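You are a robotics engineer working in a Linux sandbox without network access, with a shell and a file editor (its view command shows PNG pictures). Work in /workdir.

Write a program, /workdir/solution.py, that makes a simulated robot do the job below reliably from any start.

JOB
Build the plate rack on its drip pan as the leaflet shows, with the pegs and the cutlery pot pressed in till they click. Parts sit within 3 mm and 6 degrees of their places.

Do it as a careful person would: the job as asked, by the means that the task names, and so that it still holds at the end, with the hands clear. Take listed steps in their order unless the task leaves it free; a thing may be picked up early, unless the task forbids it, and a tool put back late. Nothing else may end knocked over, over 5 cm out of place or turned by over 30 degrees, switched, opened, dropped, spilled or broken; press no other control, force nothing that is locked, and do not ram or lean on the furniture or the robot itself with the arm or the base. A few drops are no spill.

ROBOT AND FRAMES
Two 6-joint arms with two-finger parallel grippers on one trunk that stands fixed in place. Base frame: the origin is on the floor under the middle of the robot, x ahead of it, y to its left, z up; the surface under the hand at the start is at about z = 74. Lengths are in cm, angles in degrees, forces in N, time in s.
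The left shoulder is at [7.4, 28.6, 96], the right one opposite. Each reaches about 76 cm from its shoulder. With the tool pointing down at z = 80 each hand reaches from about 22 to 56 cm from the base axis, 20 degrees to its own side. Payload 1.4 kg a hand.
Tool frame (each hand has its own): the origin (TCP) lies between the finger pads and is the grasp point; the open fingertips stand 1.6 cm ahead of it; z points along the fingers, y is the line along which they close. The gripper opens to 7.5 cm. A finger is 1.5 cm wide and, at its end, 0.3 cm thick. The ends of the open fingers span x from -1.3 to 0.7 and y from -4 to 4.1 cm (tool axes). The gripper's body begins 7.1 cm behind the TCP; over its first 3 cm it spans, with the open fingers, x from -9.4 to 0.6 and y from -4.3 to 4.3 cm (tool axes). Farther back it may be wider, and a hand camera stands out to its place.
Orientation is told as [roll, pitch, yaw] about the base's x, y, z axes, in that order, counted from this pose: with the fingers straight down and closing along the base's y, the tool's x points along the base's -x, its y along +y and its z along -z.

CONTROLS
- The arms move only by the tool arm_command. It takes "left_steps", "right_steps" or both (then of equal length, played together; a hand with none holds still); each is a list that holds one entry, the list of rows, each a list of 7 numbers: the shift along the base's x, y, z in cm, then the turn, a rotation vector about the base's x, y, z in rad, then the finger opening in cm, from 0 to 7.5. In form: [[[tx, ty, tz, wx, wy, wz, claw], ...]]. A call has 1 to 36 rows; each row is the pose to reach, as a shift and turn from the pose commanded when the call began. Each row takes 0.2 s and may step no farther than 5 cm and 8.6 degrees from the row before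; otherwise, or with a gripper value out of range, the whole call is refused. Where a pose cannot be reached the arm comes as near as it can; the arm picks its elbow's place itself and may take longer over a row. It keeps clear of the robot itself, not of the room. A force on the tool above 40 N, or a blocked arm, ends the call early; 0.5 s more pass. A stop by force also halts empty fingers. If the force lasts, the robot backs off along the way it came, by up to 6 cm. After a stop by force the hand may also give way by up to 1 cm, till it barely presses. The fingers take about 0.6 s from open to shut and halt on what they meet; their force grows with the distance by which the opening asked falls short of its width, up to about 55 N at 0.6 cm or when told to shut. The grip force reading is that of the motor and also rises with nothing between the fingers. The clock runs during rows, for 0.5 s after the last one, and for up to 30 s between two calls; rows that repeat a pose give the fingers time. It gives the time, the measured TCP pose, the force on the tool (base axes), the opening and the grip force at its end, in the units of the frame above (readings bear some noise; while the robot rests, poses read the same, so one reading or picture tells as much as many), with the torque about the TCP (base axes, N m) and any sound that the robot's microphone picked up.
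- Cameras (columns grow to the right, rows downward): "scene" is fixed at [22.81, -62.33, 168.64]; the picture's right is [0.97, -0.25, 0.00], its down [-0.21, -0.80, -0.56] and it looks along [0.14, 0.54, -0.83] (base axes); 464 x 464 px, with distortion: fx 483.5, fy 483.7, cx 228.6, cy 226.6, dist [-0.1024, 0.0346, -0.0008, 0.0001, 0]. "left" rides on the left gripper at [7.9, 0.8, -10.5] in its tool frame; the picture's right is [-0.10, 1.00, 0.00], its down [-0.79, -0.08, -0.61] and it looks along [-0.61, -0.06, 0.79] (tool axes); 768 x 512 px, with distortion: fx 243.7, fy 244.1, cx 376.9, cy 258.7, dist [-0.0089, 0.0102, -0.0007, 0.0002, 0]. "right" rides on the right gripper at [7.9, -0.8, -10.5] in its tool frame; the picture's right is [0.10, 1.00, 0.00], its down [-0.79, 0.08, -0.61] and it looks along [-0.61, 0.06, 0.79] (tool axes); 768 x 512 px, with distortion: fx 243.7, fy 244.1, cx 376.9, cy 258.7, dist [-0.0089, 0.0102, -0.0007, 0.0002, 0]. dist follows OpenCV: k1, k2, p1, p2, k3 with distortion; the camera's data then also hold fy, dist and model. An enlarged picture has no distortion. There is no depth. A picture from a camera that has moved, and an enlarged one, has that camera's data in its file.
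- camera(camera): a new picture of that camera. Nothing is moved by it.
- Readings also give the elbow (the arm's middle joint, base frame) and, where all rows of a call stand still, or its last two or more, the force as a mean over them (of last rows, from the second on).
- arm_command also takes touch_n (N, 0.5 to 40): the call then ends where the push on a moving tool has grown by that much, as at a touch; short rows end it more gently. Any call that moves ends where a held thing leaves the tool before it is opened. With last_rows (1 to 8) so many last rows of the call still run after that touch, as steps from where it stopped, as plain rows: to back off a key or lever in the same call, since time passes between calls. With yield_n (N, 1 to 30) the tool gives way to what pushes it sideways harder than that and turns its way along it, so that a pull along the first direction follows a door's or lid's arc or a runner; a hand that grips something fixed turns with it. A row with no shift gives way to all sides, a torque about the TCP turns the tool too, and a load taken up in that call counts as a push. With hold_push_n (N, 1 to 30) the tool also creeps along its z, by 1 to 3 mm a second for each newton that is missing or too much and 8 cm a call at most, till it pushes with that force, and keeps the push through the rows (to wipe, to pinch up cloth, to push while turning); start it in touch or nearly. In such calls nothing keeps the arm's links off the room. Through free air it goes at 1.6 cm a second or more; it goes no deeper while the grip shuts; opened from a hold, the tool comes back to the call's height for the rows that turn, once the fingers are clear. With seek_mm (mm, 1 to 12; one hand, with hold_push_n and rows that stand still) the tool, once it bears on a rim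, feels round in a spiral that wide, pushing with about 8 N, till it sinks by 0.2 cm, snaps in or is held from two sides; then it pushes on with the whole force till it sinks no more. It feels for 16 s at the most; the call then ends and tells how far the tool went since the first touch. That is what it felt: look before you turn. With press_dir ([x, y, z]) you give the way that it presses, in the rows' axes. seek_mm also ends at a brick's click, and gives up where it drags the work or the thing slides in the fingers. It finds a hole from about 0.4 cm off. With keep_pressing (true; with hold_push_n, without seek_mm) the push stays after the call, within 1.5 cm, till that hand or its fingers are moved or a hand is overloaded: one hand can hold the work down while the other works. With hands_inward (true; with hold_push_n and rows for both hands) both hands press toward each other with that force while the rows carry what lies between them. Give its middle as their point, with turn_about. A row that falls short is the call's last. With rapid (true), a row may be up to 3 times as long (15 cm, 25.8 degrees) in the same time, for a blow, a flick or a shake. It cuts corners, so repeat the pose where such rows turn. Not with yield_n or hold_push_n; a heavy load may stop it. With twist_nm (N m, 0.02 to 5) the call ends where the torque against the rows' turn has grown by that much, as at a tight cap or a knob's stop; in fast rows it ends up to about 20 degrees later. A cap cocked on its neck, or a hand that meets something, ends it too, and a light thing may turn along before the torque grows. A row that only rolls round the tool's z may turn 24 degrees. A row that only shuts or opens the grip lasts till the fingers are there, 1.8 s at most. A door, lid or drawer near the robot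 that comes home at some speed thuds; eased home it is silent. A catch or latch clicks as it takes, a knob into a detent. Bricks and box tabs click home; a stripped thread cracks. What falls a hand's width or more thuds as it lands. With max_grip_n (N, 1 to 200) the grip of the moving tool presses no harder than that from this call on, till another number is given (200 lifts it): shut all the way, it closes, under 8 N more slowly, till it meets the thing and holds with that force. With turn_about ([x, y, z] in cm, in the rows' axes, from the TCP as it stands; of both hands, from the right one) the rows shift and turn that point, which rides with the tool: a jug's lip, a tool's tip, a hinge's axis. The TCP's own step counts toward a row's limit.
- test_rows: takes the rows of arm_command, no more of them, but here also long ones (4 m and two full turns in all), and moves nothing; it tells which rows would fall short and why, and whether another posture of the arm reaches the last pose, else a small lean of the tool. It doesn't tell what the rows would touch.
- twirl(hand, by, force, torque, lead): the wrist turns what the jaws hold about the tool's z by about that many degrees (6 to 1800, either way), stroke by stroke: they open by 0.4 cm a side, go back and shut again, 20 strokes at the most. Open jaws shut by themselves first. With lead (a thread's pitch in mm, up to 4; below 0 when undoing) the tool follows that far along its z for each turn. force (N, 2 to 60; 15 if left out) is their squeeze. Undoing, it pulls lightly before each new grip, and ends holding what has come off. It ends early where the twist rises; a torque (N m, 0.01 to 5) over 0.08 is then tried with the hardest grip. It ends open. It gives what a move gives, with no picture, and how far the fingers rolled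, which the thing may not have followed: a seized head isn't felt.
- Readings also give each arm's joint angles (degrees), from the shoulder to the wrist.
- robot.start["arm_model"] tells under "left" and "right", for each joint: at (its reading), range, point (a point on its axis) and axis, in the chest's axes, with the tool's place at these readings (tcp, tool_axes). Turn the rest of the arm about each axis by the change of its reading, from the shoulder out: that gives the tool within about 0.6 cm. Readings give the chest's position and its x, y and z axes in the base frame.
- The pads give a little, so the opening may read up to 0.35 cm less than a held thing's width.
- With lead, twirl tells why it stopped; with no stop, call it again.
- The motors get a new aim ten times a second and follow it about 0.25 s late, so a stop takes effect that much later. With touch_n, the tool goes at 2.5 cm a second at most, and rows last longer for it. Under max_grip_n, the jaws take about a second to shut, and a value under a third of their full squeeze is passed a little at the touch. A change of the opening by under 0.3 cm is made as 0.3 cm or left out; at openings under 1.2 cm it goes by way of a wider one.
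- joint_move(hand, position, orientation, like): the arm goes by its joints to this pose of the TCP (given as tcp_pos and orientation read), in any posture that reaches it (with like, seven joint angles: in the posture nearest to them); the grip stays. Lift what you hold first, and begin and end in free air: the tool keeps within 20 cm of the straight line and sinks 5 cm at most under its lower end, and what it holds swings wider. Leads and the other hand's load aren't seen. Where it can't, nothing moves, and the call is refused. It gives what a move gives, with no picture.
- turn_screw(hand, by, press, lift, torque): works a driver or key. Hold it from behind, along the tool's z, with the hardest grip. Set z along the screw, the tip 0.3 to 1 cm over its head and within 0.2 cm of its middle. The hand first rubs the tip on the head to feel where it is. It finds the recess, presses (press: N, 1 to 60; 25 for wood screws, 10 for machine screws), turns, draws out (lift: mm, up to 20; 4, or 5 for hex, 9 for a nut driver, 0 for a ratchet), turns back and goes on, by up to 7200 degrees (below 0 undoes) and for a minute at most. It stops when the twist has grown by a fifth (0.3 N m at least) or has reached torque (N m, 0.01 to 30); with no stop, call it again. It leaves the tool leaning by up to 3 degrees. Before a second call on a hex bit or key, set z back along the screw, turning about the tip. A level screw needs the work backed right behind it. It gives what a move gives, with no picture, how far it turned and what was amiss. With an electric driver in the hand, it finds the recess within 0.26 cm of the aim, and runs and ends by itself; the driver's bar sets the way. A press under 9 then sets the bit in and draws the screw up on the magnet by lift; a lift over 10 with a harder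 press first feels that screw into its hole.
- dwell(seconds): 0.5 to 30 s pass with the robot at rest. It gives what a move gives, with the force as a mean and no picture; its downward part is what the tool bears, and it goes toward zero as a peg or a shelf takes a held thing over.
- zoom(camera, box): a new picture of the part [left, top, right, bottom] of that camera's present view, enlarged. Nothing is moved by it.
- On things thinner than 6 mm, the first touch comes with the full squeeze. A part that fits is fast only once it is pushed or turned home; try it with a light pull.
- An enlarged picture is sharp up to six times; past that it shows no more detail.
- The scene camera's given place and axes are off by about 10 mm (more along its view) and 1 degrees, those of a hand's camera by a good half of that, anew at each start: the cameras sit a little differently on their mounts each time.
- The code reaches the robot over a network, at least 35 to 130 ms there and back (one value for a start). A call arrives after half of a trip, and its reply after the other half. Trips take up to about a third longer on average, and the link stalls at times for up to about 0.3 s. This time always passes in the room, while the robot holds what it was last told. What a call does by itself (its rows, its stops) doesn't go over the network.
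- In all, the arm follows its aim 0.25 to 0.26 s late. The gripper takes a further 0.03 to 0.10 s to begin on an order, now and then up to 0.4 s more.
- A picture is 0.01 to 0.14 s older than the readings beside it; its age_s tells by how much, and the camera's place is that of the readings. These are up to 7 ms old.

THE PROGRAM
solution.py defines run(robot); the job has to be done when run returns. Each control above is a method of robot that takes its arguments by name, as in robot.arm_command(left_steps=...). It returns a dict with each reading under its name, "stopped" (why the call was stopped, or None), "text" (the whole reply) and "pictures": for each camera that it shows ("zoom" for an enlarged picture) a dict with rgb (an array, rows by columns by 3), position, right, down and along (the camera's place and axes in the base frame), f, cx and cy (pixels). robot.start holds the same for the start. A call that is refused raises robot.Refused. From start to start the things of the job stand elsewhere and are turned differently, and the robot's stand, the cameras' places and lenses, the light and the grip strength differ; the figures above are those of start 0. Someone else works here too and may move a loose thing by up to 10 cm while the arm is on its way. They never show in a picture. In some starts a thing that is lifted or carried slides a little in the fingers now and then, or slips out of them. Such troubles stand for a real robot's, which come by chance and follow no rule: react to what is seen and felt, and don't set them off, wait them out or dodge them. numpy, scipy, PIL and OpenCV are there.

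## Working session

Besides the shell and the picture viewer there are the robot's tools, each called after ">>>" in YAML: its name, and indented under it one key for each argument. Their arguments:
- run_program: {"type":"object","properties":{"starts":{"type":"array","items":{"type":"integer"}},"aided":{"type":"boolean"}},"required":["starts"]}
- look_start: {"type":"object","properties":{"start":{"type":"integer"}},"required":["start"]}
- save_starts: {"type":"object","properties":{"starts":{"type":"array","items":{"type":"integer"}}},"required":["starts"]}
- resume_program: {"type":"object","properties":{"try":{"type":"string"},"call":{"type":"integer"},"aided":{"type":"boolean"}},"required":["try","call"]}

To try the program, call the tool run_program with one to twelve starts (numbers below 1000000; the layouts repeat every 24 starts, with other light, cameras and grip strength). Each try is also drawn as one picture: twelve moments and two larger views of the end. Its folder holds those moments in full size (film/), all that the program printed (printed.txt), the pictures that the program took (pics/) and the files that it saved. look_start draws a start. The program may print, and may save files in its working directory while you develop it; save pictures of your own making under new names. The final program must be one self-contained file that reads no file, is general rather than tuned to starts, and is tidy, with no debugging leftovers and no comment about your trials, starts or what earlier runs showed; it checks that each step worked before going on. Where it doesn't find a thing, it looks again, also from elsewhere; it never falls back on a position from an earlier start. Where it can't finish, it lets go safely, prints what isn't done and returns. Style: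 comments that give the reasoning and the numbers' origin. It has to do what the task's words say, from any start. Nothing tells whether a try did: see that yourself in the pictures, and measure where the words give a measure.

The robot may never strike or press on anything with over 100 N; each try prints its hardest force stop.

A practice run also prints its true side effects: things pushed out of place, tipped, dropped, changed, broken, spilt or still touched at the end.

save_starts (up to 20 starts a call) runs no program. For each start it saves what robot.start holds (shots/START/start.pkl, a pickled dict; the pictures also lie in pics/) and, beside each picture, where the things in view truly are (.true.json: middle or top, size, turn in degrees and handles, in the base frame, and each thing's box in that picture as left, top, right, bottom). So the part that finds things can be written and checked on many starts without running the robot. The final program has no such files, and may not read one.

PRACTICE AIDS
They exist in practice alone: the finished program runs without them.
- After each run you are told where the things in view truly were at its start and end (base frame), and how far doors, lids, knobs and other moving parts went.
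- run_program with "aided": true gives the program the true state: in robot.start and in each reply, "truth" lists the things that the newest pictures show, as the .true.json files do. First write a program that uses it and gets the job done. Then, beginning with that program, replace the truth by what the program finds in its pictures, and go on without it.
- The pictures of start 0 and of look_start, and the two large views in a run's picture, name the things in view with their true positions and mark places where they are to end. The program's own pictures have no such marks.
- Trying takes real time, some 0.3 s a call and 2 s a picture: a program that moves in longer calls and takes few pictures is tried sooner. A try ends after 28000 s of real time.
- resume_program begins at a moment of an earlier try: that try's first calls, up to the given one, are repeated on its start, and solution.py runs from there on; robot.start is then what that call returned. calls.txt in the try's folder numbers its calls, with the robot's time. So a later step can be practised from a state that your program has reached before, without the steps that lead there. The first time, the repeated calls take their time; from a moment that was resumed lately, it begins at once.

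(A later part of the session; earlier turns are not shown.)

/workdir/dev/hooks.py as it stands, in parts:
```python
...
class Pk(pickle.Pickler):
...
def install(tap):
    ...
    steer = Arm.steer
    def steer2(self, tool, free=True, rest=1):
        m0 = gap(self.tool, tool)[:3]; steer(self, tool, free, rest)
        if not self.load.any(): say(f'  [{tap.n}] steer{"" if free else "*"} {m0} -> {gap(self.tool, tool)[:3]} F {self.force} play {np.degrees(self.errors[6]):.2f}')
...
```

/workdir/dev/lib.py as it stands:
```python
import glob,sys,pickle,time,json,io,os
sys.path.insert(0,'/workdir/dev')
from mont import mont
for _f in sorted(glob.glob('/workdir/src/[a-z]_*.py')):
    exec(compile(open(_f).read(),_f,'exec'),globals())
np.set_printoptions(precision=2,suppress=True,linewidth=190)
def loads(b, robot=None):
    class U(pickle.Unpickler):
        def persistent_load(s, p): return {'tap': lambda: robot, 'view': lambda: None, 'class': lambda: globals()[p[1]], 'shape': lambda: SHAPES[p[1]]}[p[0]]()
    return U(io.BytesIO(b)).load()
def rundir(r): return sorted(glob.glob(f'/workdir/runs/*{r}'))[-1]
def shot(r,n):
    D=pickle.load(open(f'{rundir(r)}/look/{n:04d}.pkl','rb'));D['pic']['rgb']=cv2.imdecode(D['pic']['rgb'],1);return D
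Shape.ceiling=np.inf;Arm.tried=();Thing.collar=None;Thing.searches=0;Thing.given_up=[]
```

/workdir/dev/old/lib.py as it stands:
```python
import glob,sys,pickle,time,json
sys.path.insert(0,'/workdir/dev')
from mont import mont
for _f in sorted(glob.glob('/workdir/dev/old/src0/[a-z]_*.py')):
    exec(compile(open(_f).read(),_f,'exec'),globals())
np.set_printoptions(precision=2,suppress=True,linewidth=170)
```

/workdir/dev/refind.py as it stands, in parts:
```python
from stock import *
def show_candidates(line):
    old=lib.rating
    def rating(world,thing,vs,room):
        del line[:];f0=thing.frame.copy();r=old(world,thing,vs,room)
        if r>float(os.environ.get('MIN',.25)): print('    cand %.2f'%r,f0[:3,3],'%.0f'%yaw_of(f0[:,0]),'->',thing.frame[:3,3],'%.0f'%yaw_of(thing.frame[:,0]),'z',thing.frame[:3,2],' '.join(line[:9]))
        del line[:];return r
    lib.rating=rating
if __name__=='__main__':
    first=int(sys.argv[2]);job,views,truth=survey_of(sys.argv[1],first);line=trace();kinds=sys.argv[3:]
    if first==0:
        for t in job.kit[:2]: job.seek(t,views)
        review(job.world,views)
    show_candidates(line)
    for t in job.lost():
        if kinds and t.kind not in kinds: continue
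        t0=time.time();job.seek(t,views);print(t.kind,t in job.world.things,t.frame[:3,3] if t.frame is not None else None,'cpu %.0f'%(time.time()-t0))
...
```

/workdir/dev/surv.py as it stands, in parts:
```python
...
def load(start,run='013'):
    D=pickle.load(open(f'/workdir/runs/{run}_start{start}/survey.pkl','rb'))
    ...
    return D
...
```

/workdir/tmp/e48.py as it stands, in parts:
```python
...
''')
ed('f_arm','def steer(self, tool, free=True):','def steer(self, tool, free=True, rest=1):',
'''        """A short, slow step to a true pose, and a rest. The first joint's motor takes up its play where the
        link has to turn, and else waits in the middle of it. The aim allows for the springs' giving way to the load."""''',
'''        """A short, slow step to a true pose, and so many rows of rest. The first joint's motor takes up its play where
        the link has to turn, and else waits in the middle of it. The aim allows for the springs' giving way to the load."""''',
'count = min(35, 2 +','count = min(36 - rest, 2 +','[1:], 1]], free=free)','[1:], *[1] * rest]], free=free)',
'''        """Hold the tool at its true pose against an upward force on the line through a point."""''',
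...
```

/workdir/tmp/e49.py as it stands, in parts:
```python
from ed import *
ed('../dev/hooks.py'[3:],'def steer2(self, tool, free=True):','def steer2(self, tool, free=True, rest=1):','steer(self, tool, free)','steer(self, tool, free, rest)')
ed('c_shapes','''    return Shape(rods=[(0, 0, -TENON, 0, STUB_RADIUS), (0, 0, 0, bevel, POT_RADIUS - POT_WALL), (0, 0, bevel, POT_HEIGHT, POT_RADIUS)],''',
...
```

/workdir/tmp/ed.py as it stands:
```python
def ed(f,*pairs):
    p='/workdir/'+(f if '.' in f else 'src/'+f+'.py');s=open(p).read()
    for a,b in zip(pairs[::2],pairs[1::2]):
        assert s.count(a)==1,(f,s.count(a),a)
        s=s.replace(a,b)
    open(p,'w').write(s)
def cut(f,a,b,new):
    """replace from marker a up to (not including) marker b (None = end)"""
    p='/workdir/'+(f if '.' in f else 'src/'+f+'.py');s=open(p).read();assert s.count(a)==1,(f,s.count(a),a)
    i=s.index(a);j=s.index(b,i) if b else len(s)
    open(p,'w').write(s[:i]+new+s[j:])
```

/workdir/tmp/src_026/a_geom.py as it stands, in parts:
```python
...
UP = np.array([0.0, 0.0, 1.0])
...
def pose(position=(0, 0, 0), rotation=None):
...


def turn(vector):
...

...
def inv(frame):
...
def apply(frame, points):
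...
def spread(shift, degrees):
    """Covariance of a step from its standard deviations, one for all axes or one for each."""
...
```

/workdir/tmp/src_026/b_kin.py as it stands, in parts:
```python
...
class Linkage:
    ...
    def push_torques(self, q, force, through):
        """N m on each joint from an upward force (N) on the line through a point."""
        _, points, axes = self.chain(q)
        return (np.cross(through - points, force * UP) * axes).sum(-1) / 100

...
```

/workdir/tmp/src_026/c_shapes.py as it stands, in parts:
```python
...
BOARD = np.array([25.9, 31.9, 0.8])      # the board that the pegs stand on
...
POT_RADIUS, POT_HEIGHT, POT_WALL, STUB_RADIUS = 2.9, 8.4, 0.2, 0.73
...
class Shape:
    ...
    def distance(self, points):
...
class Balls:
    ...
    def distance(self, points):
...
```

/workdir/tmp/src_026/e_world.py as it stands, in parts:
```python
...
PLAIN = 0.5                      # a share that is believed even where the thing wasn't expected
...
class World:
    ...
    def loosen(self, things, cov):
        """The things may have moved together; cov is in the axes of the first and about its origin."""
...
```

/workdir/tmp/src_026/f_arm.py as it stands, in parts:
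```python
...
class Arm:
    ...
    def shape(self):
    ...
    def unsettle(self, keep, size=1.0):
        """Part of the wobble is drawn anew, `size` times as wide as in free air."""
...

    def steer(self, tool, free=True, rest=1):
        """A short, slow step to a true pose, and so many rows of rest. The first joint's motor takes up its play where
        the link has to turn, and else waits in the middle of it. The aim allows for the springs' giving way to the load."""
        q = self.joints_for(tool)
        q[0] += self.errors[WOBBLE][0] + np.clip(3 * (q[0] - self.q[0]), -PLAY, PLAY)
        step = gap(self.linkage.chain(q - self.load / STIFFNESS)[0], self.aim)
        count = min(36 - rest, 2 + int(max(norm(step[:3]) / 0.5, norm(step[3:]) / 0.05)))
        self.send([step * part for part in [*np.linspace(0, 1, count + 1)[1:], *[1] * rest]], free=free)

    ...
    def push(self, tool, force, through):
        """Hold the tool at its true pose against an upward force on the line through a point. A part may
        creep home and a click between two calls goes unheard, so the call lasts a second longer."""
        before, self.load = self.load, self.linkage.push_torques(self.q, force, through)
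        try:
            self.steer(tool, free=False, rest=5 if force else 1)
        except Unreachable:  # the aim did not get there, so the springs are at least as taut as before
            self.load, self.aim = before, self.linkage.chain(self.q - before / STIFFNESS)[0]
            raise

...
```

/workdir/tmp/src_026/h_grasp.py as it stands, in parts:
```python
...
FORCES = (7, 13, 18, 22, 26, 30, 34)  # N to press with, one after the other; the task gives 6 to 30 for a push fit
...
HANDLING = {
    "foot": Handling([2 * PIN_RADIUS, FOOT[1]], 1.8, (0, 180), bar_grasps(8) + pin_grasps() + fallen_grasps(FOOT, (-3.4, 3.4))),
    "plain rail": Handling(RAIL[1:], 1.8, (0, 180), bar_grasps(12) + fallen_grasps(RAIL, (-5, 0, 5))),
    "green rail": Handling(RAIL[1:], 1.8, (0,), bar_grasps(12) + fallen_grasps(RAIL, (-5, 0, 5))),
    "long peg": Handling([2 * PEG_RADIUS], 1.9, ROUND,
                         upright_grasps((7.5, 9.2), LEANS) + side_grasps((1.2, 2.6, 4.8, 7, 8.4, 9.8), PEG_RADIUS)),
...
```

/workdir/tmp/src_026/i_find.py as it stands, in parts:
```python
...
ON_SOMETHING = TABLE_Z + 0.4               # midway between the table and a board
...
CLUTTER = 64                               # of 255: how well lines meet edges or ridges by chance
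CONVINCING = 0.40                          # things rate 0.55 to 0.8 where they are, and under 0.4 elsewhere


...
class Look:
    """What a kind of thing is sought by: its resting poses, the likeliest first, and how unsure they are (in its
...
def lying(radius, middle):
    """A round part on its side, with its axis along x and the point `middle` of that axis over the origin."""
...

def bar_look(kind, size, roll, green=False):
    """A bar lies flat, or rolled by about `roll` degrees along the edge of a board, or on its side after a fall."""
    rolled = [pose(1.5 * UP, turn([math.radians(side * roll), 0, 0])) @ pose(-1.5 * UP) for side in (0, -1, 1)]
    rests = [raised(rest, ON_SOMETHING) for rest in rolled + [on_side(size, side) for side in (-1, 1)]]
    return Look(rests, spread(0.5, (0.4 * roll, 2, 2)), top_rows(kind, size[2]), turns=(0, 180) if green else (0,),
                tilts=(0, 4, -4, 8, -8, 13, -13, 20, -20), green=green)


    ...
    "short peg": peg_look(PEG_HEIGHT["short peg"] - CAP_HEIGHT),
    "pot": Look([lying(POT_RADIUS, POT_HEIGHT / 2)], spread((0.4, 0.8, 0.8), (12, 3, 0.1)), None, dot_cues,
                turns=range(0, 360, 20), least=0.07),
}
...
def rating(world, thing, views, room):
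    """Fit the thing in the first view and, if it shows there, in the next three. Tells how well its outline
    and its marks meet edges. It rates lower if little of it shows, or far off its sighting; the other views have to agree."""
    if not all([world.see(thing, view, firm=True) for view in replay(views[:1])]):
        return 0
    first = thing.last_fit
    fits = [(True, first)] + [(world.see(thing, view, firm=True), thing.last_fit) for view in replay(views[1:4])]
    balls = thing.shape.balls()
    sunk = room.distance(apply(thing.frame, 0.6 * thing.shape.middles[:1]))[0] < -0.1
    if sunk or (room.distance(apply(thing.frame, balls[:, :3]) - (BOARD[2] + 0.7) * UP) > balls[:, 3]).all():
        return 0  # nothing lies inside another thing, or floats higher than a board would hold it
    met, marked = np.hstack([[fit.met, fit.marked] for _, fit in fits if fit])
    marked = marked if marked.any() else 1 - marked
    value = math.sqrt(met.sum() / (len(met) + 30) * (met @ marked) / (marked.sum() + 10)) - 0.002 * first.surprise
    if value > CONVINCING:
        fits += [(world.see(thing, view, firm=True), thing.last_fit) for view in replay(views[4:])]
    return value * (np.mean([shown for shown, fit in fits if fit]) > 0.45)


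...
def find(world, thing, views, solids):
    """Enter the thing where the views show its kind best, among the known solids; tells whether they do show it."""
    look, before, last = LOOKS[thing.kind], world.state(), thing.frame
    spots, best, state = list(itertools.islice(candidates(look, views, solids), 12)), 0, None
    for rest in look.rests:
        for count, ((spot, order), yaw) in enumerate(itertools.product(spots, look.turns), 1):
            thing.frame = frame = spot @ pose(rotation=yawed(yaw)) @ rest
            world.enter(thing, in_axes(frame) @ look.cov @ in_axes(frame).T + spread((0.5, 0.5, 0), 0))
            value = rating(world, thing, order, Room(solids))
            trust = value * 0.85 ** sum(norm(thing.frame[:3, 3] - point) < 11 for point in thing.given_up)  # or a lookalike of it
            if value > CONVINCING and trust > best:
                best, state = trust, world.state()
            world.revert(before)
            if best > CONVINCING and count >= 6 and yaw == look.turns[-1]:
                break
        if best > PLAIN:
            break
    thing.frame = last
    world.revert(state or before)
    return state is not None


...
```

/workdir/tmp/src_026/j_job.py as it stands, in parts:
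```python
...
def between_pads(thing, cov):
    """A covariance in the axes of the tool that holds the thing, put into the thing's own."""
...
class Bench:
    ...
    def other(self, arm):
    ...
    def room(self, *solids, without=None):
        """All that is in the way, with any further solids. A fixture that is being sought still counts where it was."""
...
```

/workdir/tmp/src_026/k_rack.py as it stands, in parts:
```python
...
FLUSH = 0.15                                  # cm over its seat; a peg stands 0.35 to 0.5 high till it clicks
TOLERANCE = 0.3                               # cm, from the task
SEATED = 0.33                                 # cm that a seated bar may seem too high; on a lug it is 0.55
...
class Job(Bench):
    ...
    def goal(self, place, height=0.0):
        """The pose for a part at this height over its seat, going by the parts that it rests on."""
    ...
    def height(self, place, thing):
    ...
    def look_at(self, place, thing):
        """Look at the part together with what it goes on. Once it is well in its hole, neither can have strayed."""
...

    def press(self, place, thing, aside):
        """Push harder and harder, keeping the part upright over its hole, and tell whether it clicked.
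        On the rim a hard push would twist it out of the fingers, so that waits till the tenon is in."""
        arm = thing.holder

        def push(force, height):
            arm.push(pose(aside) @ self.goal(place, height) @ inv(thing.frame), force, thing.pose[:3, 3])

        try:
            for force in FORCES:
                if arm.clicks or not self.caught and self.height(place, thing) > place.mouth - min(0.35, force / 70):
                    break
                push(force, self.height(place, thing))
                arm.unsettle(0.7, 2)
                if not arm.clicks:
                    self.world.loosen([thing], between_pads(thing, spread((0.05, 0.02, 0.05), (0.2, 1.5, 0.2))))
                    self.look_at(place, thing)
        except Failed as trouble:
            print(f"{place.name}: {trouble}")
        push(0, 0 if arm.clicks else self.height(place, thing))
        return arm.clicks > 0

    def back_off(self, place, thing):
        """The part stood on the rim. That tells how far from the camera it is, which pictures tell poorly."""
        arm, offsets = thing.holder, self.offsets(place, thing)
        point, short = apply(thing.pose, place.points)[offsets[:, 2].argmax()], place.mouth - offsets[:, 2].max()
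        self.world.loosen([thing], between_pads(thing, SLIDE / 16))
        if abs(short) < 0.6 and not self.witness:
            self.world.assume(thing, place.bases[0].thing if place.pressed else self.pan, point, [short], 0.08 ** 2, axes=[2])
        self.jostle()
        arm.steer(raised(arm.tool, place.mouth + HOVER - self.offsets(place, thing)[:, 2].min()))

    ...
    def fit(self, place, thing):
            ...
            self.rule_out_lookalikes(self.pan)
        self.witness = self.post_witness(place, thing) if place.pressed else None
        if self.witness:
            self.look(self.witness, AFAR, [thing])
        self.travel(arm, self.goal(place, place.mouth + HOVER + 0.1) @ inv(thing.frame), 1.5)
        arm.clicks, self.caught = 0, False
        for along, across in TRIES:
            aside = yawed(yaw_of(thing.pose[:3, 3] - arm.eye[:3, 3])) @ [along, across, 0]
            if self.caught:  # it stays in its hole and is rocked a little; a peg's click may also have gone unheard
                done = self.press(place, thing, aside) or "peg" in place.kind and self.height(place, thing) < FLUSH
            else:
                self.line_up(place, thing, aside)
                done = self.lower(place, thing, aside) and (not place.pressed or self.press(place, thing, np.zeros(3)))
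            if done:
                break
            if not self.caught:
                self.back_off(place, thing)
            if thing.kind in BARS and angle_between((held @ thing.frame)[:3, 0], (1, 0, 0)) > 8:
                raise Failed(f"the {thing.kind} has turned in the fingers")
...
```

```bash
cd /workdir/dev; export OMP_NUM_THREADS=1 OPENBLAS_NUM_THREADS=1; cat stock.py; MIN=.3 python refind.py 026_start110 132 "plain rail" | cut -c1-230
```

```text
from resurvey import *
import lib
def errs(job,truth):
    tr=truth_things(truth);out=[]
    for t in job.kit:
        if t not in job.world.things: out.append(t.kind[:2]+':LOST');continue
        c=[T for k,T,_ in tr if k==t.kind]
        if not c: out.append(t.kind[:2]+':ok');continue
        T=min(c,key=lambda T:norm(T[:3,3]-t.frame[:3,3]));d=t.frame[:3,3]-T[:3,3]
        out.append(f'{t.kind[:2]}:{norm(d[:2]):.1f}/{d[2]:.1f}/{wrap(yaw_of(t.frame[:,0])-yaw_of(T[:,0]),360 if t.kind in("stand","green rail") else 180):.0f}')
    return ' '.join(out)
if __name__=='__main__':
  for run in sys.argv[1:]:
    job,views,_=survey_of(run,0);truth={}
    for n in sorted(glob.glob(rundir(run)+'/look/*.pkl'))[:20]:
        for t in pickle.load(open(n,'rb'))['truth'] or []: truth[t['name'],round(t['centre'][0]),round(t['centre'][1])]=t
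    truth=list(truth.values());job.survey=lambda:views;old=lib.agreement;t0=time.time()
    def ag(w,v):
        e=errs(job,truth);a=old(w,v);print(run,'%6.0f'%a,e,'cpu %.0f'%(time.time()-t0),flush=True);return a
    lib.agreement=ag;job.take_stock();lib.agreement=old
    cand 0.33 [34.7  36.78 75.4 ] 174 -> [34.43 36.51 75.58] 175 z [-0.08 -1.    0.01] 150l+72/72:0.47 144l+67/67:0.21 142l-61/19:0.37 155r-55/19:0.74
    cand 0.36 [ 46.16 -16.98  75.4 ] 3 -> [ 45.27 -15.51  75.44] 1 z [-0.02  0.98 -0.21] 167r+45/45:1.80 161r+47/47:0.42 163r-18/18:0.27 155r+51/51:0.16
    cand 0.56 [47.79 -2.35 76.  ] 93 -> [49.52 -1.91 76.26] 93 z [0.99 0.05 0.11] 138l+65/65:1.77 161r+48/48:0.22 140l+69/69:0.10 157r+57/57:0.61 155r-43/43:0.61 136l+62/62:0.65 153r+62/62:0.28 163r+64/64:0.44 134l+71/71:0.20
    cand 0.69 [34.51 34.53 75.4 ] 174 -> [34.31 34.72 76.2 ] 175 z [0.08 1.   0.  ] 140l+71/71:0.78 144l+68/68:0.48 150l+71/71:0.19 142l+76/76:0.04 155r+71/71:0.22 157r+73/73:0.07 153r+81/81:0.04 146l+66/66:0.03 148l+68/68:0.08
    cand 0.67 [34.52 35.01 75.4 ] 174 -> [34.33 34.79 75.97] 176 z [ 0.08  1.   -0.01] 150l+82/82:0.62 144l+60/60:0.30 142l+67/67:0.44 155r+67/67:0.85 157r+71/71:0.46 153r+78/78:0.34 146l+69/69:0.46 148l+66/66:0.38 140l+71/71:0.32
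plain rail True [34.31 34.72 76.2 ] cpu 11Traceback (most recent call last):
  File "/workdir/dev/refind.py", line 18, in <module>
    for t in truth: print('truth',t['name'],t['centre'],t['yaw'],t['tilt']) if 'peg' not in t['name'] or t['tilt']>8 else 0
             ^^^^^
TypeError: 'NoneType' object is not iterable
```

View /workdir/tmp/a.png

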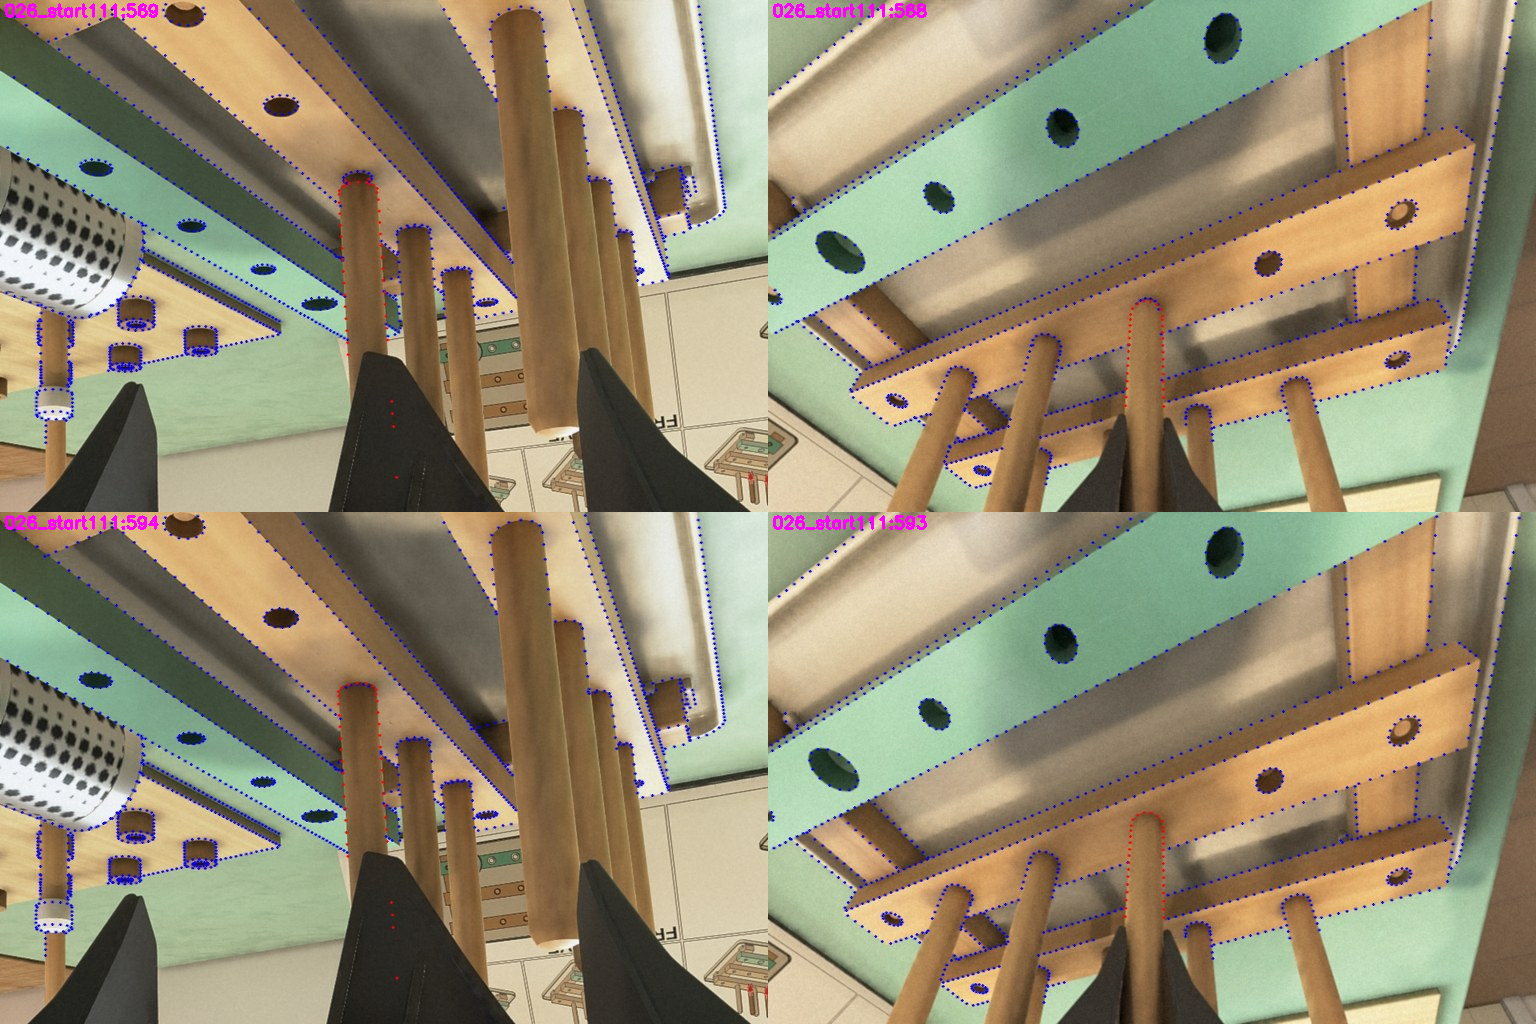

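```bash
cd /workdir/dev; cat resurvey.py; cat dbg.py | head -30; cd ..; grep -n "find pot" runs/0{2,19}*/log.txt | awk -F: '$2>45' | cut -c1-150
```

```text
from dbg import *
def survey_of(run,first=0):
    """job after the survey that starts at call `first`, with its views"""
    ns=[int(f[-8:-4]) for f in sorted(glob.glob(rundir(run)+'/look/*.pkl'))];ns=[n for n in ns if n>first]
    later=[int(os.path.basename(f)[:4]) for f in sorted(glob.glob(rundir(run)+'/snap/*.pkl'))];end=min([n for n in later if n>first]+[9999])
    Ds=[shot(run,n) for n in ns if n<=end];job=loads(Ds[-1]['post']);views=[]
    for n,D in zip(ns,Ds):
        a=[a for a in loads(D['post']).arms if a.side==D['side']][0];arm=[x for x in job.arms if x.side==D['side']][0]
        v=View(D['pic'],a.eye);v.arm,v.q,v.n=arm,a.q,n;v.cover_gripper(a.mount,a.width,.2);views.append(v)
    return job,views,Ds[-1]['truth']
def trace():
    see=World.see;line=[]
    def see2(self,thing,view,astray=None,riders=(),firm=False):
        ok=see(self,thing,view,astray,riders,firm);f=thing.last_fit
        if f: line.append(f'{getattr(view,"n","")}{view.arm.side[0]}{"+" if ok else "-"}{f.support*100:.0f}/{f.marks*100:.0f}:{norm(f.step[:3]):.2f}')
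        return ok
    World.see=see2;return line
if __name__=='__main__':
    job,views,truth=survey_of(sys.argv[1],int(sys.argv[2]) if len(sys.argv)>2 else 0);line=trace();old=rating
    def rating(world,thing,vs):
        del line[:];r=old(world,thing,vs)
        if r>.25: print('    cand %.2f'%r,thing.frame[:3,3],'%.0f'%yaw_of(thing.frame[:,0]),' '.join(line))
        del line[:];return r
    import lib;lib.rating=rating
    for t in job.lost():
        ok=find(job.world,t,views);print(t.kind,ok,t.frame[:3,3],' '.join(line));del line[:]
    for k,T,_ in truth_things(truth): print('truth',k,T[:3,3],round(yaw_of(T[:,0])))
    for a in job.arms: print(a.side,'off',np.degrees(a.errors[OFFSETS]),'sag',np.degrees(a.errors[SAG]),'base',deg(a.errors[BASE]),'mount',deg(a.errors[MOUNT]))
    ims=[draw(job.world,v) for v in replay(views)];mont(ims[:int(os.environ.get('N',20))],'/workdir/tmp/a.png',4,.5,[v.n for v in views])
from lib import *
def draw(world,view,things=None):
    im=view.rgb.copy()
    for t in things or world.things:
        rows=world.outline(view,t)(t.pose)
        for p in view.project(apply(t.pose,rows[:,:3])): cv2.circle(im,tuple(int(x) for x in np.round(p*4)),3,(255,0,0) if t.holder else (0,0,255),-1,cv2.LINE_AA,2)
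    return im
def truth_things(truth):
    out=[];pegs=[]
    for t in truth:
        n=t['name'];c=np.array(t['centre']);k={'drip pan':'pan','rack foot':'foot'}.get(n,n)
        if 'peg' in k: pegs.append((k,c,t['yaw']));continue
        h={'pan':.7,'foot':1.85}.get(k,.9)
        out.append((k,pose(c-[0,0,h],yawed(t['yaw']+(90 if k=='foot' else 0))),t['tilt']))
    L=np.array([c for k,c,_ in pegs if k=='long peg'])
    if len(L)==8:
        u=np.linalg.svd(L[:,:2]-L[:,:2].mean(0))[2][0];u=u*-np.sign(u[1]);R=yawed(yaw_of(u))
        out.append(('stand',pose(np.r_[L[:,:2].mean(0),74]-R@[0,9.375,0],R),0))
    return out
def deg(s): return s*[1,1,1,57.3,57.3,57.3]
runs/022_start30/log.txt:729:  find pot False [ 41.8 -26.4  76.2]z[0.02 0.01 1.  ]  cpu 1
runs/022_start30/log.txt:750:  find pot False [ 41.8 -26.4  76.2]z[-0.01 -0.    1.  ]  cpu 1
runs/022_start30/log.txt:771:  find pot False [ 41.7 -26.4  76.2]z[0. 0. 1.]  cpu 1
runs/022_start30/log.txt:795:  find pot False [ 41.7 -26.4  76.2]z[0.01 0.   1.  ]  cpu 1
runs/022_start30/log.txt:816:  find pot False [ 41.7 -26.4  76.2]z[-0.01 -0.    1.  ]  cpu 1
runs/022_start30/log.txt:837:  find pot False [ 41.6 -26.4  76.2]z[0. 0. 1.]  cpu 1
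runs/022_start30/log.txt:861:  find pot False [ 41.6 -26.4  76.2]z[0.01 0.   1.  ]  cpu 2
runs/022_start30/log.txt:882:  find pot False [ 41.6 -26.4  76.2]z[-0.01 -0.01  1.  ]  cpu 1
runs/022_start30/log.txt:903:  find pot False [ 41.6 -26.4  76.2]z[0. 0. 1.]  cpu 1
runs/022_start30/log.txt:927:  find pot False [ 41.6 -26.4  76.2]z[0.01 0.   1.  ]  cpu 1
runs/022_start30/log.txt:948:  find pot False [ 41.6 -26.4  76.2]z[-0.01 -0.01  1.  ]  cpu 1
runs/022_start30/log.txt:969:  find pot False [ 41.6 -26.4  76.2]z[0. 0. 1.]  cpu 1
runs/022_start30/log.txt:993:  find pot False [ 41.6 -26.4  76.2]z[0.01 0.   1.  ]  cpu 1
runs/022_start30/log.txt:1014:  find pot False [ 41.6 -26.4  76.2]z[-0.01 -0.    1.  ]  cpu 1
runs/022_start30/log.txt:1035:  find pot False [ 41.6 -26.4  76.2]z[0. 0. 1.]  cpu 1
runs/022_start30/log.txt:1059:  find pot False [ 41.6 -26.4  76.2]z[0.01 0.   1.  ]  cpu 1
runs/022_start30/log.txt:1080:  find pot False [ 41.6 -26.4  76.2]z[-0.04  0.    1.  ]  cpu 1
runs/022_start30/log.txt:1101:  find pot False [ 41.6 -26.4  76.2]z[0. 0. 1.]  cpu 1
runs/023_start50/log.txt:893:  find pot False [ 30.4 -22.   76.2]z[0. 0. 1.]  cpu 1
runs/023_start50/log.txt:913:  find pot False [ 30.4 -22.   76.2]z[0. 0. 1.]  cpu 1
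runs/023_start50/log.txt:933:  find pot False [ 30.4 -22.   76.2]z[ 0.   -0.03  1.  ]  cpu 1
runs/023_start50/log.txt:957:  find pot False [ 30.4 -22.   76.2]z[0. 0. 1.]  cpu 1
runs/023_start50/log.txt:977:  find pot False [ 30.4 -22.   76.2]z[0. 0. 1.]  cpu 1
runs/023_start50/log.txt:997:  find pot False [ 30.4 -22.   76.2]z[-0.   -0.03  1.  ]  cpu 1
runs/023_start50/log.txt:1021:  find pot False [ 30.4 -22.   76.2]z[0. 0. 1.]  cpu 1
runs/023_start50/log.txt:1041:  find pot False [ 30.4 -22.   76.2]z[0. 0. 1.]  cpu 1
runs/023_start50/log.txt:1061:  find pot False [ 30.4 -22.   76.2]z[ 0.   -0.03  1.  ]  cpu 1
runs/023_start50/log.txt:1085:  find pot False [ 30.4 -22.   76.2]z[0. 0. 1.]  cpu 1
runs/023_start50/log.txt:1105:  find pot False [ 30.4 -22.   76.2]z[0. 0. 1.]  cpu 1
runs/023_start50/log.txt:1125:  find pot False [ 30.3 -22.   76.2]z[ 0.01 -0.02  1.  ]  cpu 1
runs/023_start50/log.txt:1149:  find pot False [ 30.3 -22.   76.2]z[0. 0. 1.]  cpu 1
runs/023_start50/log.txt:1169:  find pot False [ 30.3 -22.   76.2]z[0. 0. 1.]  cpu 1
runs/023_start50/log.txt:1189:  find pot False [ 30.3 -22.   76.1]z[-0.01 -0.05  1.  ]  cpu 1
runs/023_start50/log.txt:1213:  find pot False [ 30.3 -22.   76.2]z[0. 0. 1.]  cpu 1
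runs/023_start50/log.txt:1233:  find pot False [ 30.3 -22.   76.2]z[0. 0. 1.]  cpu 1
runs/023_start50/log.txt:1253:  find pot False [ 30.3 -22.   76.2]z[ 0.   -0.04  1.  ]  cpu 1
runs/024_start73/log.txt:695:  find pot True [31.6 -6.2 77.6]z[-0.01 -1.   -0.01] yaw 106 cpu 5
runs/024_start74/log.txt:738:  find pot True [26.1  9.  76.8]z[-1.   -0.04 -0.01] yaw 1 cpu 1
runs/024_start81/log.txt:634:  find pot True [ 44.2 -23.8  77.7]z[ 0.21 -0.98 -0.01] yaw 101 cpu 4
runs/024_start82/log.txt:935:  find pot True [ 34.6 -38.8  77.7]z[-0.42 -0.91  0.01] yaw -109 cpu 2
runs/024_start83/log.txt:872:  find pot True [ 39.2 -10.4  77.6]z[-0.96  0.28  0.  ] yaw 171 cpu 3
runs/026_start100/log.txt:656:  find pot True [26.2  9.3 76.9]z[ 0.04 -1.   -0.01] yaw 100 cpu 3
runs/026_start101/log.txt:698:  find pot False [ 24.7 -25.2  76.2]z[0. 0. 1.]  cpu 7
runs/026_start101/log.txt:721:  find pot False [ 24.6 -25.2  76.2]z[0. 0. 1.]  cpu 8
runs/026_start101/log.txt:741:  find pot False [ 24.6 -25.2  76.2]z[-0.    0.01  1.  ]  cpu 6
runs/026_start101/log.txt:761:  find pot False [ 24.6 -25.2  76.2]z[0. 0. 1.]  cpu 6
runs/026_start107/log.txt:779:  find pot True [ 44.  -30.1  77.7]z[-0.93  0.36 -0.01] yaw -39 cpu 5grep: runs/019*/log.txt: No such file or directory
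```

```bash
cd /workdir/tmp; cat > e50.py <<'E'
from ed import *
# back to one row of rest; an unheard click is told by sight
ed('f_arm','def steer(self, tool, free=True, rest=1):','def steer(self, tool, free=True):',
'''        """A short, slow step to a true pose, and so many rows of rest. The first joint's motor takes up its play where
        the link has to turn, and else waits in the middle of it. The aim allows for the springs' giving way to the load."""''',
'''        """A short, slow step to a true pose, and a rest. The first joint's motor takes up its play where the
        link has to turn, and else waits in the middle of it. The aim allows for the springs' giving way to the load."""''',
'count = min(36 - rest, 2 +','count = min(35, 2 +','[1:], *[1] * rest]], free=free)','[1:], 1]], free=free)',
'''through a point. A part may
        creep home and a click between two calls goes unheard, so the call lasts a second longer."""''','''through a point."""''',
', rest=5 if force else 1)',')')
ed('dev/hooks.py','def steer2(self, tool, free=True, rest=1):','def steer2(self, tool, free=True):','steer(self, tool, free, rest)','steer(self, tool, free)')
cut('k_rack','    def press(self','    def back_off','''    def press(self, place, thing, aside):
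        """Push harder and harder, keeping the part upright over its hole, and tell whether it clicked.
        On the rim a hard push would twist it out of the fingers, so that waits till the tenon is in."""
        arm, flush = thing.holder, False

        def push(force, height):
            arm.push(pose(aside) @ self.goal(place, height) @ inv(thing.frame), force, thing.pose[:3, 3])

        try:
            for force in FORCES:
                if arm.clicks or flush or not self.caught and self.height(place, thing) > place.mouth - min(0.35, force / 70):
                    break
                push(force, self.height(place, thing))
                arm.unsettle(0.7, 2)
                if not arm.clicks:
                    self.world.loosen([thing], between_pads(thing, spread((0.05, 0.02, 0.05), (0.2, 1.5, 0.2))))
                    self.look_at(place, thing)
                    # A peg that creeps home between two calls clicks unheard.
                    flush = "peg" in place.kind and force > PEG_GIVES and self.height(place, thing) < FLUSH
        except Failed as trouble:
            print(f"{place.name}: {trouble}")
        push(0, 0 if arm.clicks or flush else self.height(place, thing))
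        return arm.clicks > 0 or flush

''')
ed('k_rack','''            if self.caught:  # it stays in its hole and is rocked a little; a peg's click may also have gone unheard
                done = self.press(place, thing, aside) or "peg" in place.kind and self.height(place, thing) < FLUSH
''','''            if self.caught:  # it stays in its hole and is rocked a little
                done = self.press(place, thing, aside)
''','''TOLERANCE = 0.3 ''','''PEG_GIVES = 22                                # N of those asked for; a peg clicks at 13 to 22
TOLERANCE = 0.3 ''')
# phantoms
ed('i_find','''    balls = thing.shape.balls()
    sunk = room.distance(apply(thing.frame, 0.6 * thing.shape.middles[:1]))[0] < -0.1
    if sunk or (room.distance(apply(thing.frame, balls[:, :3]) - (BOARD[2] + 0.7) * UP) > balls[:, 3]).all():
        return 0  # nothing lies inside another thing, or floats higher than a board would hold it
''','''    if not can_lie(world, thing, room):
        return 0
''','''def rating(world''','''def can_lie(world, thing, room):
    """Nothing lies inside a fixture, passes through another part, or floats higher than a board would hold it."""
    balls = thing.shape.balls()
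    points = apply(thing.frame, balls[:, :3])
    parts = [other for other in world.things if other is not thing and other.kind in HANDLING]
    return (room.distance(apply(thing.frame, 0.6 * thing.shape.middles[:1]))[0] > -0.1
            and (thing.kind not in HANDLING or all(part.shape.distance(apply(inv(part.pose), points)).min() > 0 for part in parts))
            and (room.distance(points - (BOARD[2] + 0.7) * UP) < balls[:, 3]).any())


def rating(world''',
'''        if best > PLAIN:
            break''','''        if best > BEYOND_DOUBT:
            break''',
'''CONVINCING = 0.40                          # things rate 0.55 to 0.8 where they are, and under 0.4 elsewhere
''','''CONVINCING = 0.40                          # things rate 0.55 to 0.8 where they are, and mostly under 0.4 elsewhere
BEYOND_DOUBT = 0.60                        # but up to this where another thing's edges run alike
''')
# the pot at any tilt
ed('i_find','''def bar_look(''','''def leaning_pot(degrees):
    """The pot tilted so far from upright, with its middle over the origin and its stub or its rim lowest."""
    tilt = math.radians(degrees)
    under = POT_RADIUS * math.sin(tilt) + POT_HEIGHT / 2 * abs(math.cos(tilt))
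    return pose((ON_SOMETHING + under) * UP, turn([0, tilt, 0])) @ pose(-POT_HEIGHT / 2 * UP)


def bar_look(''',
'''Look([lying(POT_RADIUS, POT_HEIGHT / 2)], spread((0.4, 0.8, 0.8), (12, 3, 0.1)), None, dot_cues,
                turns''','''Look([leaning_pot(tilt) for tilt in (90, 30, 65, 175, 115, 10, 145)], spread(0.8, (12, 8, 0.1)), None, dot_cues,
                turns''')
E
python e50.py; cd ../dev; sed -i 's/for t in truth: print/for t in truth or []: print/' refind.py; export OMP_NUM_THREADS=1 OPENBLAS_NUM_THREADS=1; (MIN=.3 python refind.py 026_start101 626 pot | cut -c1-230 > ../tmp/o1 &  MIN=.3 python refind.py 026_start101 661 pot | cut -c1-230 > ../tmp/o2; wait); cat ../tmp/o1 ../tmp/o2
```

```text
    cand 0.32 [ 30.21 -15.29  77.3 ] 180 -> [ 28.69 -14.88  76.45] 174 z [-0.96  0.21  0.17] 633l+37/41:2.13 645r-32/39:0.55 655r-25/44:0.41 629l+37/51:0.33
    cand 0.31 [ 25.28 -11.16  77.3 ] -80 -> [ 26.65 -12.06  77.24] 93 z [-0.01 -1.   -0.03] 633l+41/47:1.51 645r+35/52:0.47 655r-26/1:0.41 629l+38/39:0.08
    cand 0.38 [ 22.06 -13.86  77.3 ] -20 -> [ 24.96 -13.86  77.73] 168 z [ 0.98 -0.08 -0.18] 633l+56/68:3.27 645r-31/28:0.61 655r-32/31:0.22 629l+44/51:0.21
    cand 0.33 [ 27.76 -16.24  77.3 ] 100 -> [ 27.01 -16.25  78.52] -83 z [-0.01  0.94 -0.35] 645r+45/23:1.13 631l+37/11:0.27 653r+51/35:0.36 655r+51/41:0.35
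    cand 0.34 [ 28.08 -10.29  75.85] -120 -> [ 27.29 -10.58  74.44] -121 z [-0.07 -0.69  0.72] 645r+37/32:1.42 631l-31/31:0.42 653r+48/37:0.56 655r+43/38:0.34
    cand 0.42 [ 27.22 -11.97  77.03] -100 -> [26.88 -9.15 76.5 ] -100 z [-0.01 -0.92  0.39] 629l+43/49:2.60 645r+47/43:0.78 631l+43/46:0.52 655r+48/51:0.30 633l+61/49:0.14 647r+54/63:0.16 649r+58/58:0.11 653r+56/84:0.11
    cand 0.31 [ 26.19 -15.72  83.02] 180 -> [ 25.7  -14.42  82.79] 180 z [ 0.21  0.02 -0.98] 629l+34/35:1.59 645r-28/31:1.05 631l+40/40:1.55 655r+33/46:0.60
    cand 0.33 [ 26.21 -15.85  83.02] -160 -> [ 26.7  -15.95  80.4 ] -160 z [ 0.03 -0.09 -1.  ] 629l+48/46:2.36 645r+36/28:0.29 631l+39/39:0.24 655r+40/31:0.65
    cand 0.31 [ 26.28 -15.96  83.02] -140 -> [ 26.32 -14.32  82.2 ] -140 z [ 0.14 -0.08 -0.99] 629l+35/37:1.31 645r-33/16:0.83 631l+38/38:0.78 655r+33/46:0.66
    cand 0.39 [ 26.37 -16.04  83.02] -120 -> [ 26.47 -14.36  81.3 ] -122 z [ 0.12 -0.28 -0.95] 629l+51/58:2.80 645r+38/44:0.33 631l+40/40:0.11 655r+37/48:0.14
    cand 0.33 [ 26.49 -16.08  83.02] -100 -> [ 26.85 -15.63  79.95] -100 z [-0.03  0.05 -1.  ] 629l+52/57:3.13 645r+33/28:0.81 631l+39/39:0.29 655r+34/31:0.64
    cand 0.35 [ 26.84 -15.96  83.02] -40 -> [ 26.62 -15.65  80.56] -40 z [ 0.04  0.09 -0.99] 629l+49/39:2.03 645r+37/44:1.51 631l+42/42:0.51 655r+41/28:0.47
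    cand 0.31 [ 26.9  -15.85  83.02] -20 -> [ 26.82 -15.53  80.47] -20 z [ 0.01  0.04 -1.  ] 629l+48/43:2.08 645r+37/25:1.42 631l+41/41:0.57 655r+36/23:0.44
    cand 0.33 [ 26.92 -15.72  83.02] -0 -> [ 26.77 -15.87  80.12] -0 z [ 0.03  0.07 -1.  ] 629l+50/39:1.94 645r+33/26:0.95 631l+39/39:0.61 655r+36/37:0.67
    cand 0.35 [ 26.9  -15.6   83.02] 20 -> [ 26.76 -16.33  80.36] 20 z [ 0.04 -0.01 -1.  ] 629l+49/44:2.02 645r-33/34:0.98 631l+40/40:0.56 655r+43/35:1.16
    cand 0.32 [ 26.74 -15.4   83.02] 60 -> [ 26.75 -15.73  80.62] 60 z [ 0.04  0.03 -1.  ] 629l+49/37:1.79 645r+39/31:1.37 631l-33/33:0.24 655r+36/27:0.51
    cand 0.35 [ 26.62 -15.36  83.02] 80 -> [ 26.71 -14.3   81.23] 80 z [ 0.   -0.31 -0.95] 629l+46/52:2.36 645r+38/36:0.28 631l+38/38:0.53 655r-33/38:0.27
    cand 0.33 [ 26.49 -15.36  83.02] 100 -> [ 26.41 -13.32  81.98] 101 z [-0.05 -0.34 -0.94] 629l+46/53:2.53 645r-28/29:0.56 631l+38/38:0.76 655r-29/46:0.68
    cand 0.31 [ 26.37 -15.4   83.02] 120 -> [ 26.55 -14.39  81.33] 121 z [-0.04 -0.3  -0.95] 629l+44/42:2.37 645r-32/27:0.26 631l+40/40:0.52 655r-31/33:0.62
    cand 0.41 [ 26.28 -15.49  83.02] 140 -> [ 26.51 -14.33  81.13] 141 z [ 0.11 -0.28 -0.95] 629l+51/60:2.38 645r+36/45:0.27 631l+39/39:0.07 655r+35/50:0.11 633l+39/45:0.32 647r-29/41:0.15 653r+42/46:0.20
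    cand 0.41 [ 26.21 -15.6   83.02] 160 -> [ 26.46 -14.2   81.19] 161 z [ 0.12 -0.28 -0.95] 629l+51/56:2.42 645r+39/44:0.16 631l+42/42:0.17 655r+36/56:0.13 633l+37/42:0.33 647r-26/42:0.26 653r+39/47:0.11
    cand 0.36 [ 25.89 -19.47  80.58] -100 -> [ 26.71 -16.91  80.01] -100 z [ 0.    0.91 -0.42] 629l+52/38:2.58 645r+48/17:0.48 631l+48/34:0.18 655r+54/34:0.12
    cand 0.36 [ 28.46 -12.42  80.58] 60 -> [ 26.63 -13.9   80.55] 60 z [-0.49 -0.72 -0.49] 629l+38/59:2.38 645r-31/39:0.23 631l+39/53:0.94 655r-29/39:0.55
    cand 0.38 [ 27.22 -11.97  80.58] 80 -> [ 26.7  -13.64  80.46] 81 z [-0.08 -0.8  -0.6 ] 629l+47/59:1.68 645r-31/39:0.41 631l+37/54:0.28 655r-29/46:0.47
    cand 0.33 [ 25.89 -11.97  80.58] 100 -> [ 25.34 -13.5   81.92] 100 z [ 0.09 -0.83 -0.55] 629l+37/55:2.17 645r-29/48:0.21 631l+38/38:0.37 655r-22/21:1.28
    cand 0.36 [ 24.65 -12.42  80.58] 120 -> [ 26.04 -12.47  80.92] 118 z [ 0.67 -0.67 -0.32] 629l+36/59:1.59 645r+37/47:0.76 631l-28/46:0.24 655r-29/38:0.17
    cand 0.43 [ 26.97 -13.35  82.94] 80 -> [ 26.58 -13.48  80.99] 80 z [ 0.1  -0.63 -0.77] 629l+51/56:1.85 645r+36/57:0.22 631l+38/52:0.12 655r-31/60:0.18 633l+37/47:0.57 647r-25/43:0.34 653r+36/40:0.23
    cand 0.40 [ 26.14 -13.35  82.94] 100 -> [ 26.44 -13.78  81.53] 100 z [ 0.05 -0.63 -0.77] 629l+42/63:1.23 645r-31/50:0.07 631l+37/40:0.61 655r-29/63:0.07 633l+40/57:0.16 647r-26/38:0.22 653r+37/49:0.20
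    cand 0.40 [ 25.35 -13.63  82.94] 120 -> [ 26.54 -13.79  80.47] 122 z [ 0.08 -0.73 -0.68] 629l+49/51:2.28 645r-31/48:0.68 631l+35/59:0.39 655r-33/63:0.10 633l+47/58:0.53 647r-24/39:0.38 653r+36/49:0.52
pot True [ 26.58 -13.48  80.99] cpu 15
    cand 0.35 [ 27.16 -16.74  77.3 ] 80 -> [ 28.05 -16.57  75.65] -93 z [-0.06  1.   -0.07] 685r+34/55:1.71 689r+40/50:0.44 683r+35/43:0.26 665l+35/5:0.35
    cand 0.35 [ 28.62 -16.74  77.3 ] 100 -> [ 27.88 -16.74  76.84] -81 z [-0.13  0.99 -0.09] 685r+36/56:0.97 689r-33/44:0.20 683r-31/33:0.40 665l+47/30:0.63
    cand 0.55 [27.16 -8.46 77.3 ] -80 -> [26.78 -8.94 76.54] -85 z [ 0.01 -0.92  0.38] 685r+57/57:0.97 689r+56/73:0.10 683r+59/68:0.11 665l+63/44:0.16 693r+56/75:0.15 695r+57/80:0.06 667l+58/38:0.10 663l+62/52:0.07
    cand 0.32 [ 24.33 -16.31  80.58] 160 -> [ 25.96 -14.36  80.12] 163 z [ 0.72 -0.09 -0.69] 665l+37/54:2.60 685r+37/22:0.51 689r+36/39:0.21 683r-33/30:0.10
    cand 0.30 [ 25.64 -16.79  82.94] 160 -> [ 26.03 -15.47  81.12] 162 z [ 0.36  0.13 -0.93] 665l+42/25:2.39 685r-28/26:0.54 689r+46/42:0.62 683r+42/34:0.30
pot True [26.78 -8.94 76.54] cpu 11
```

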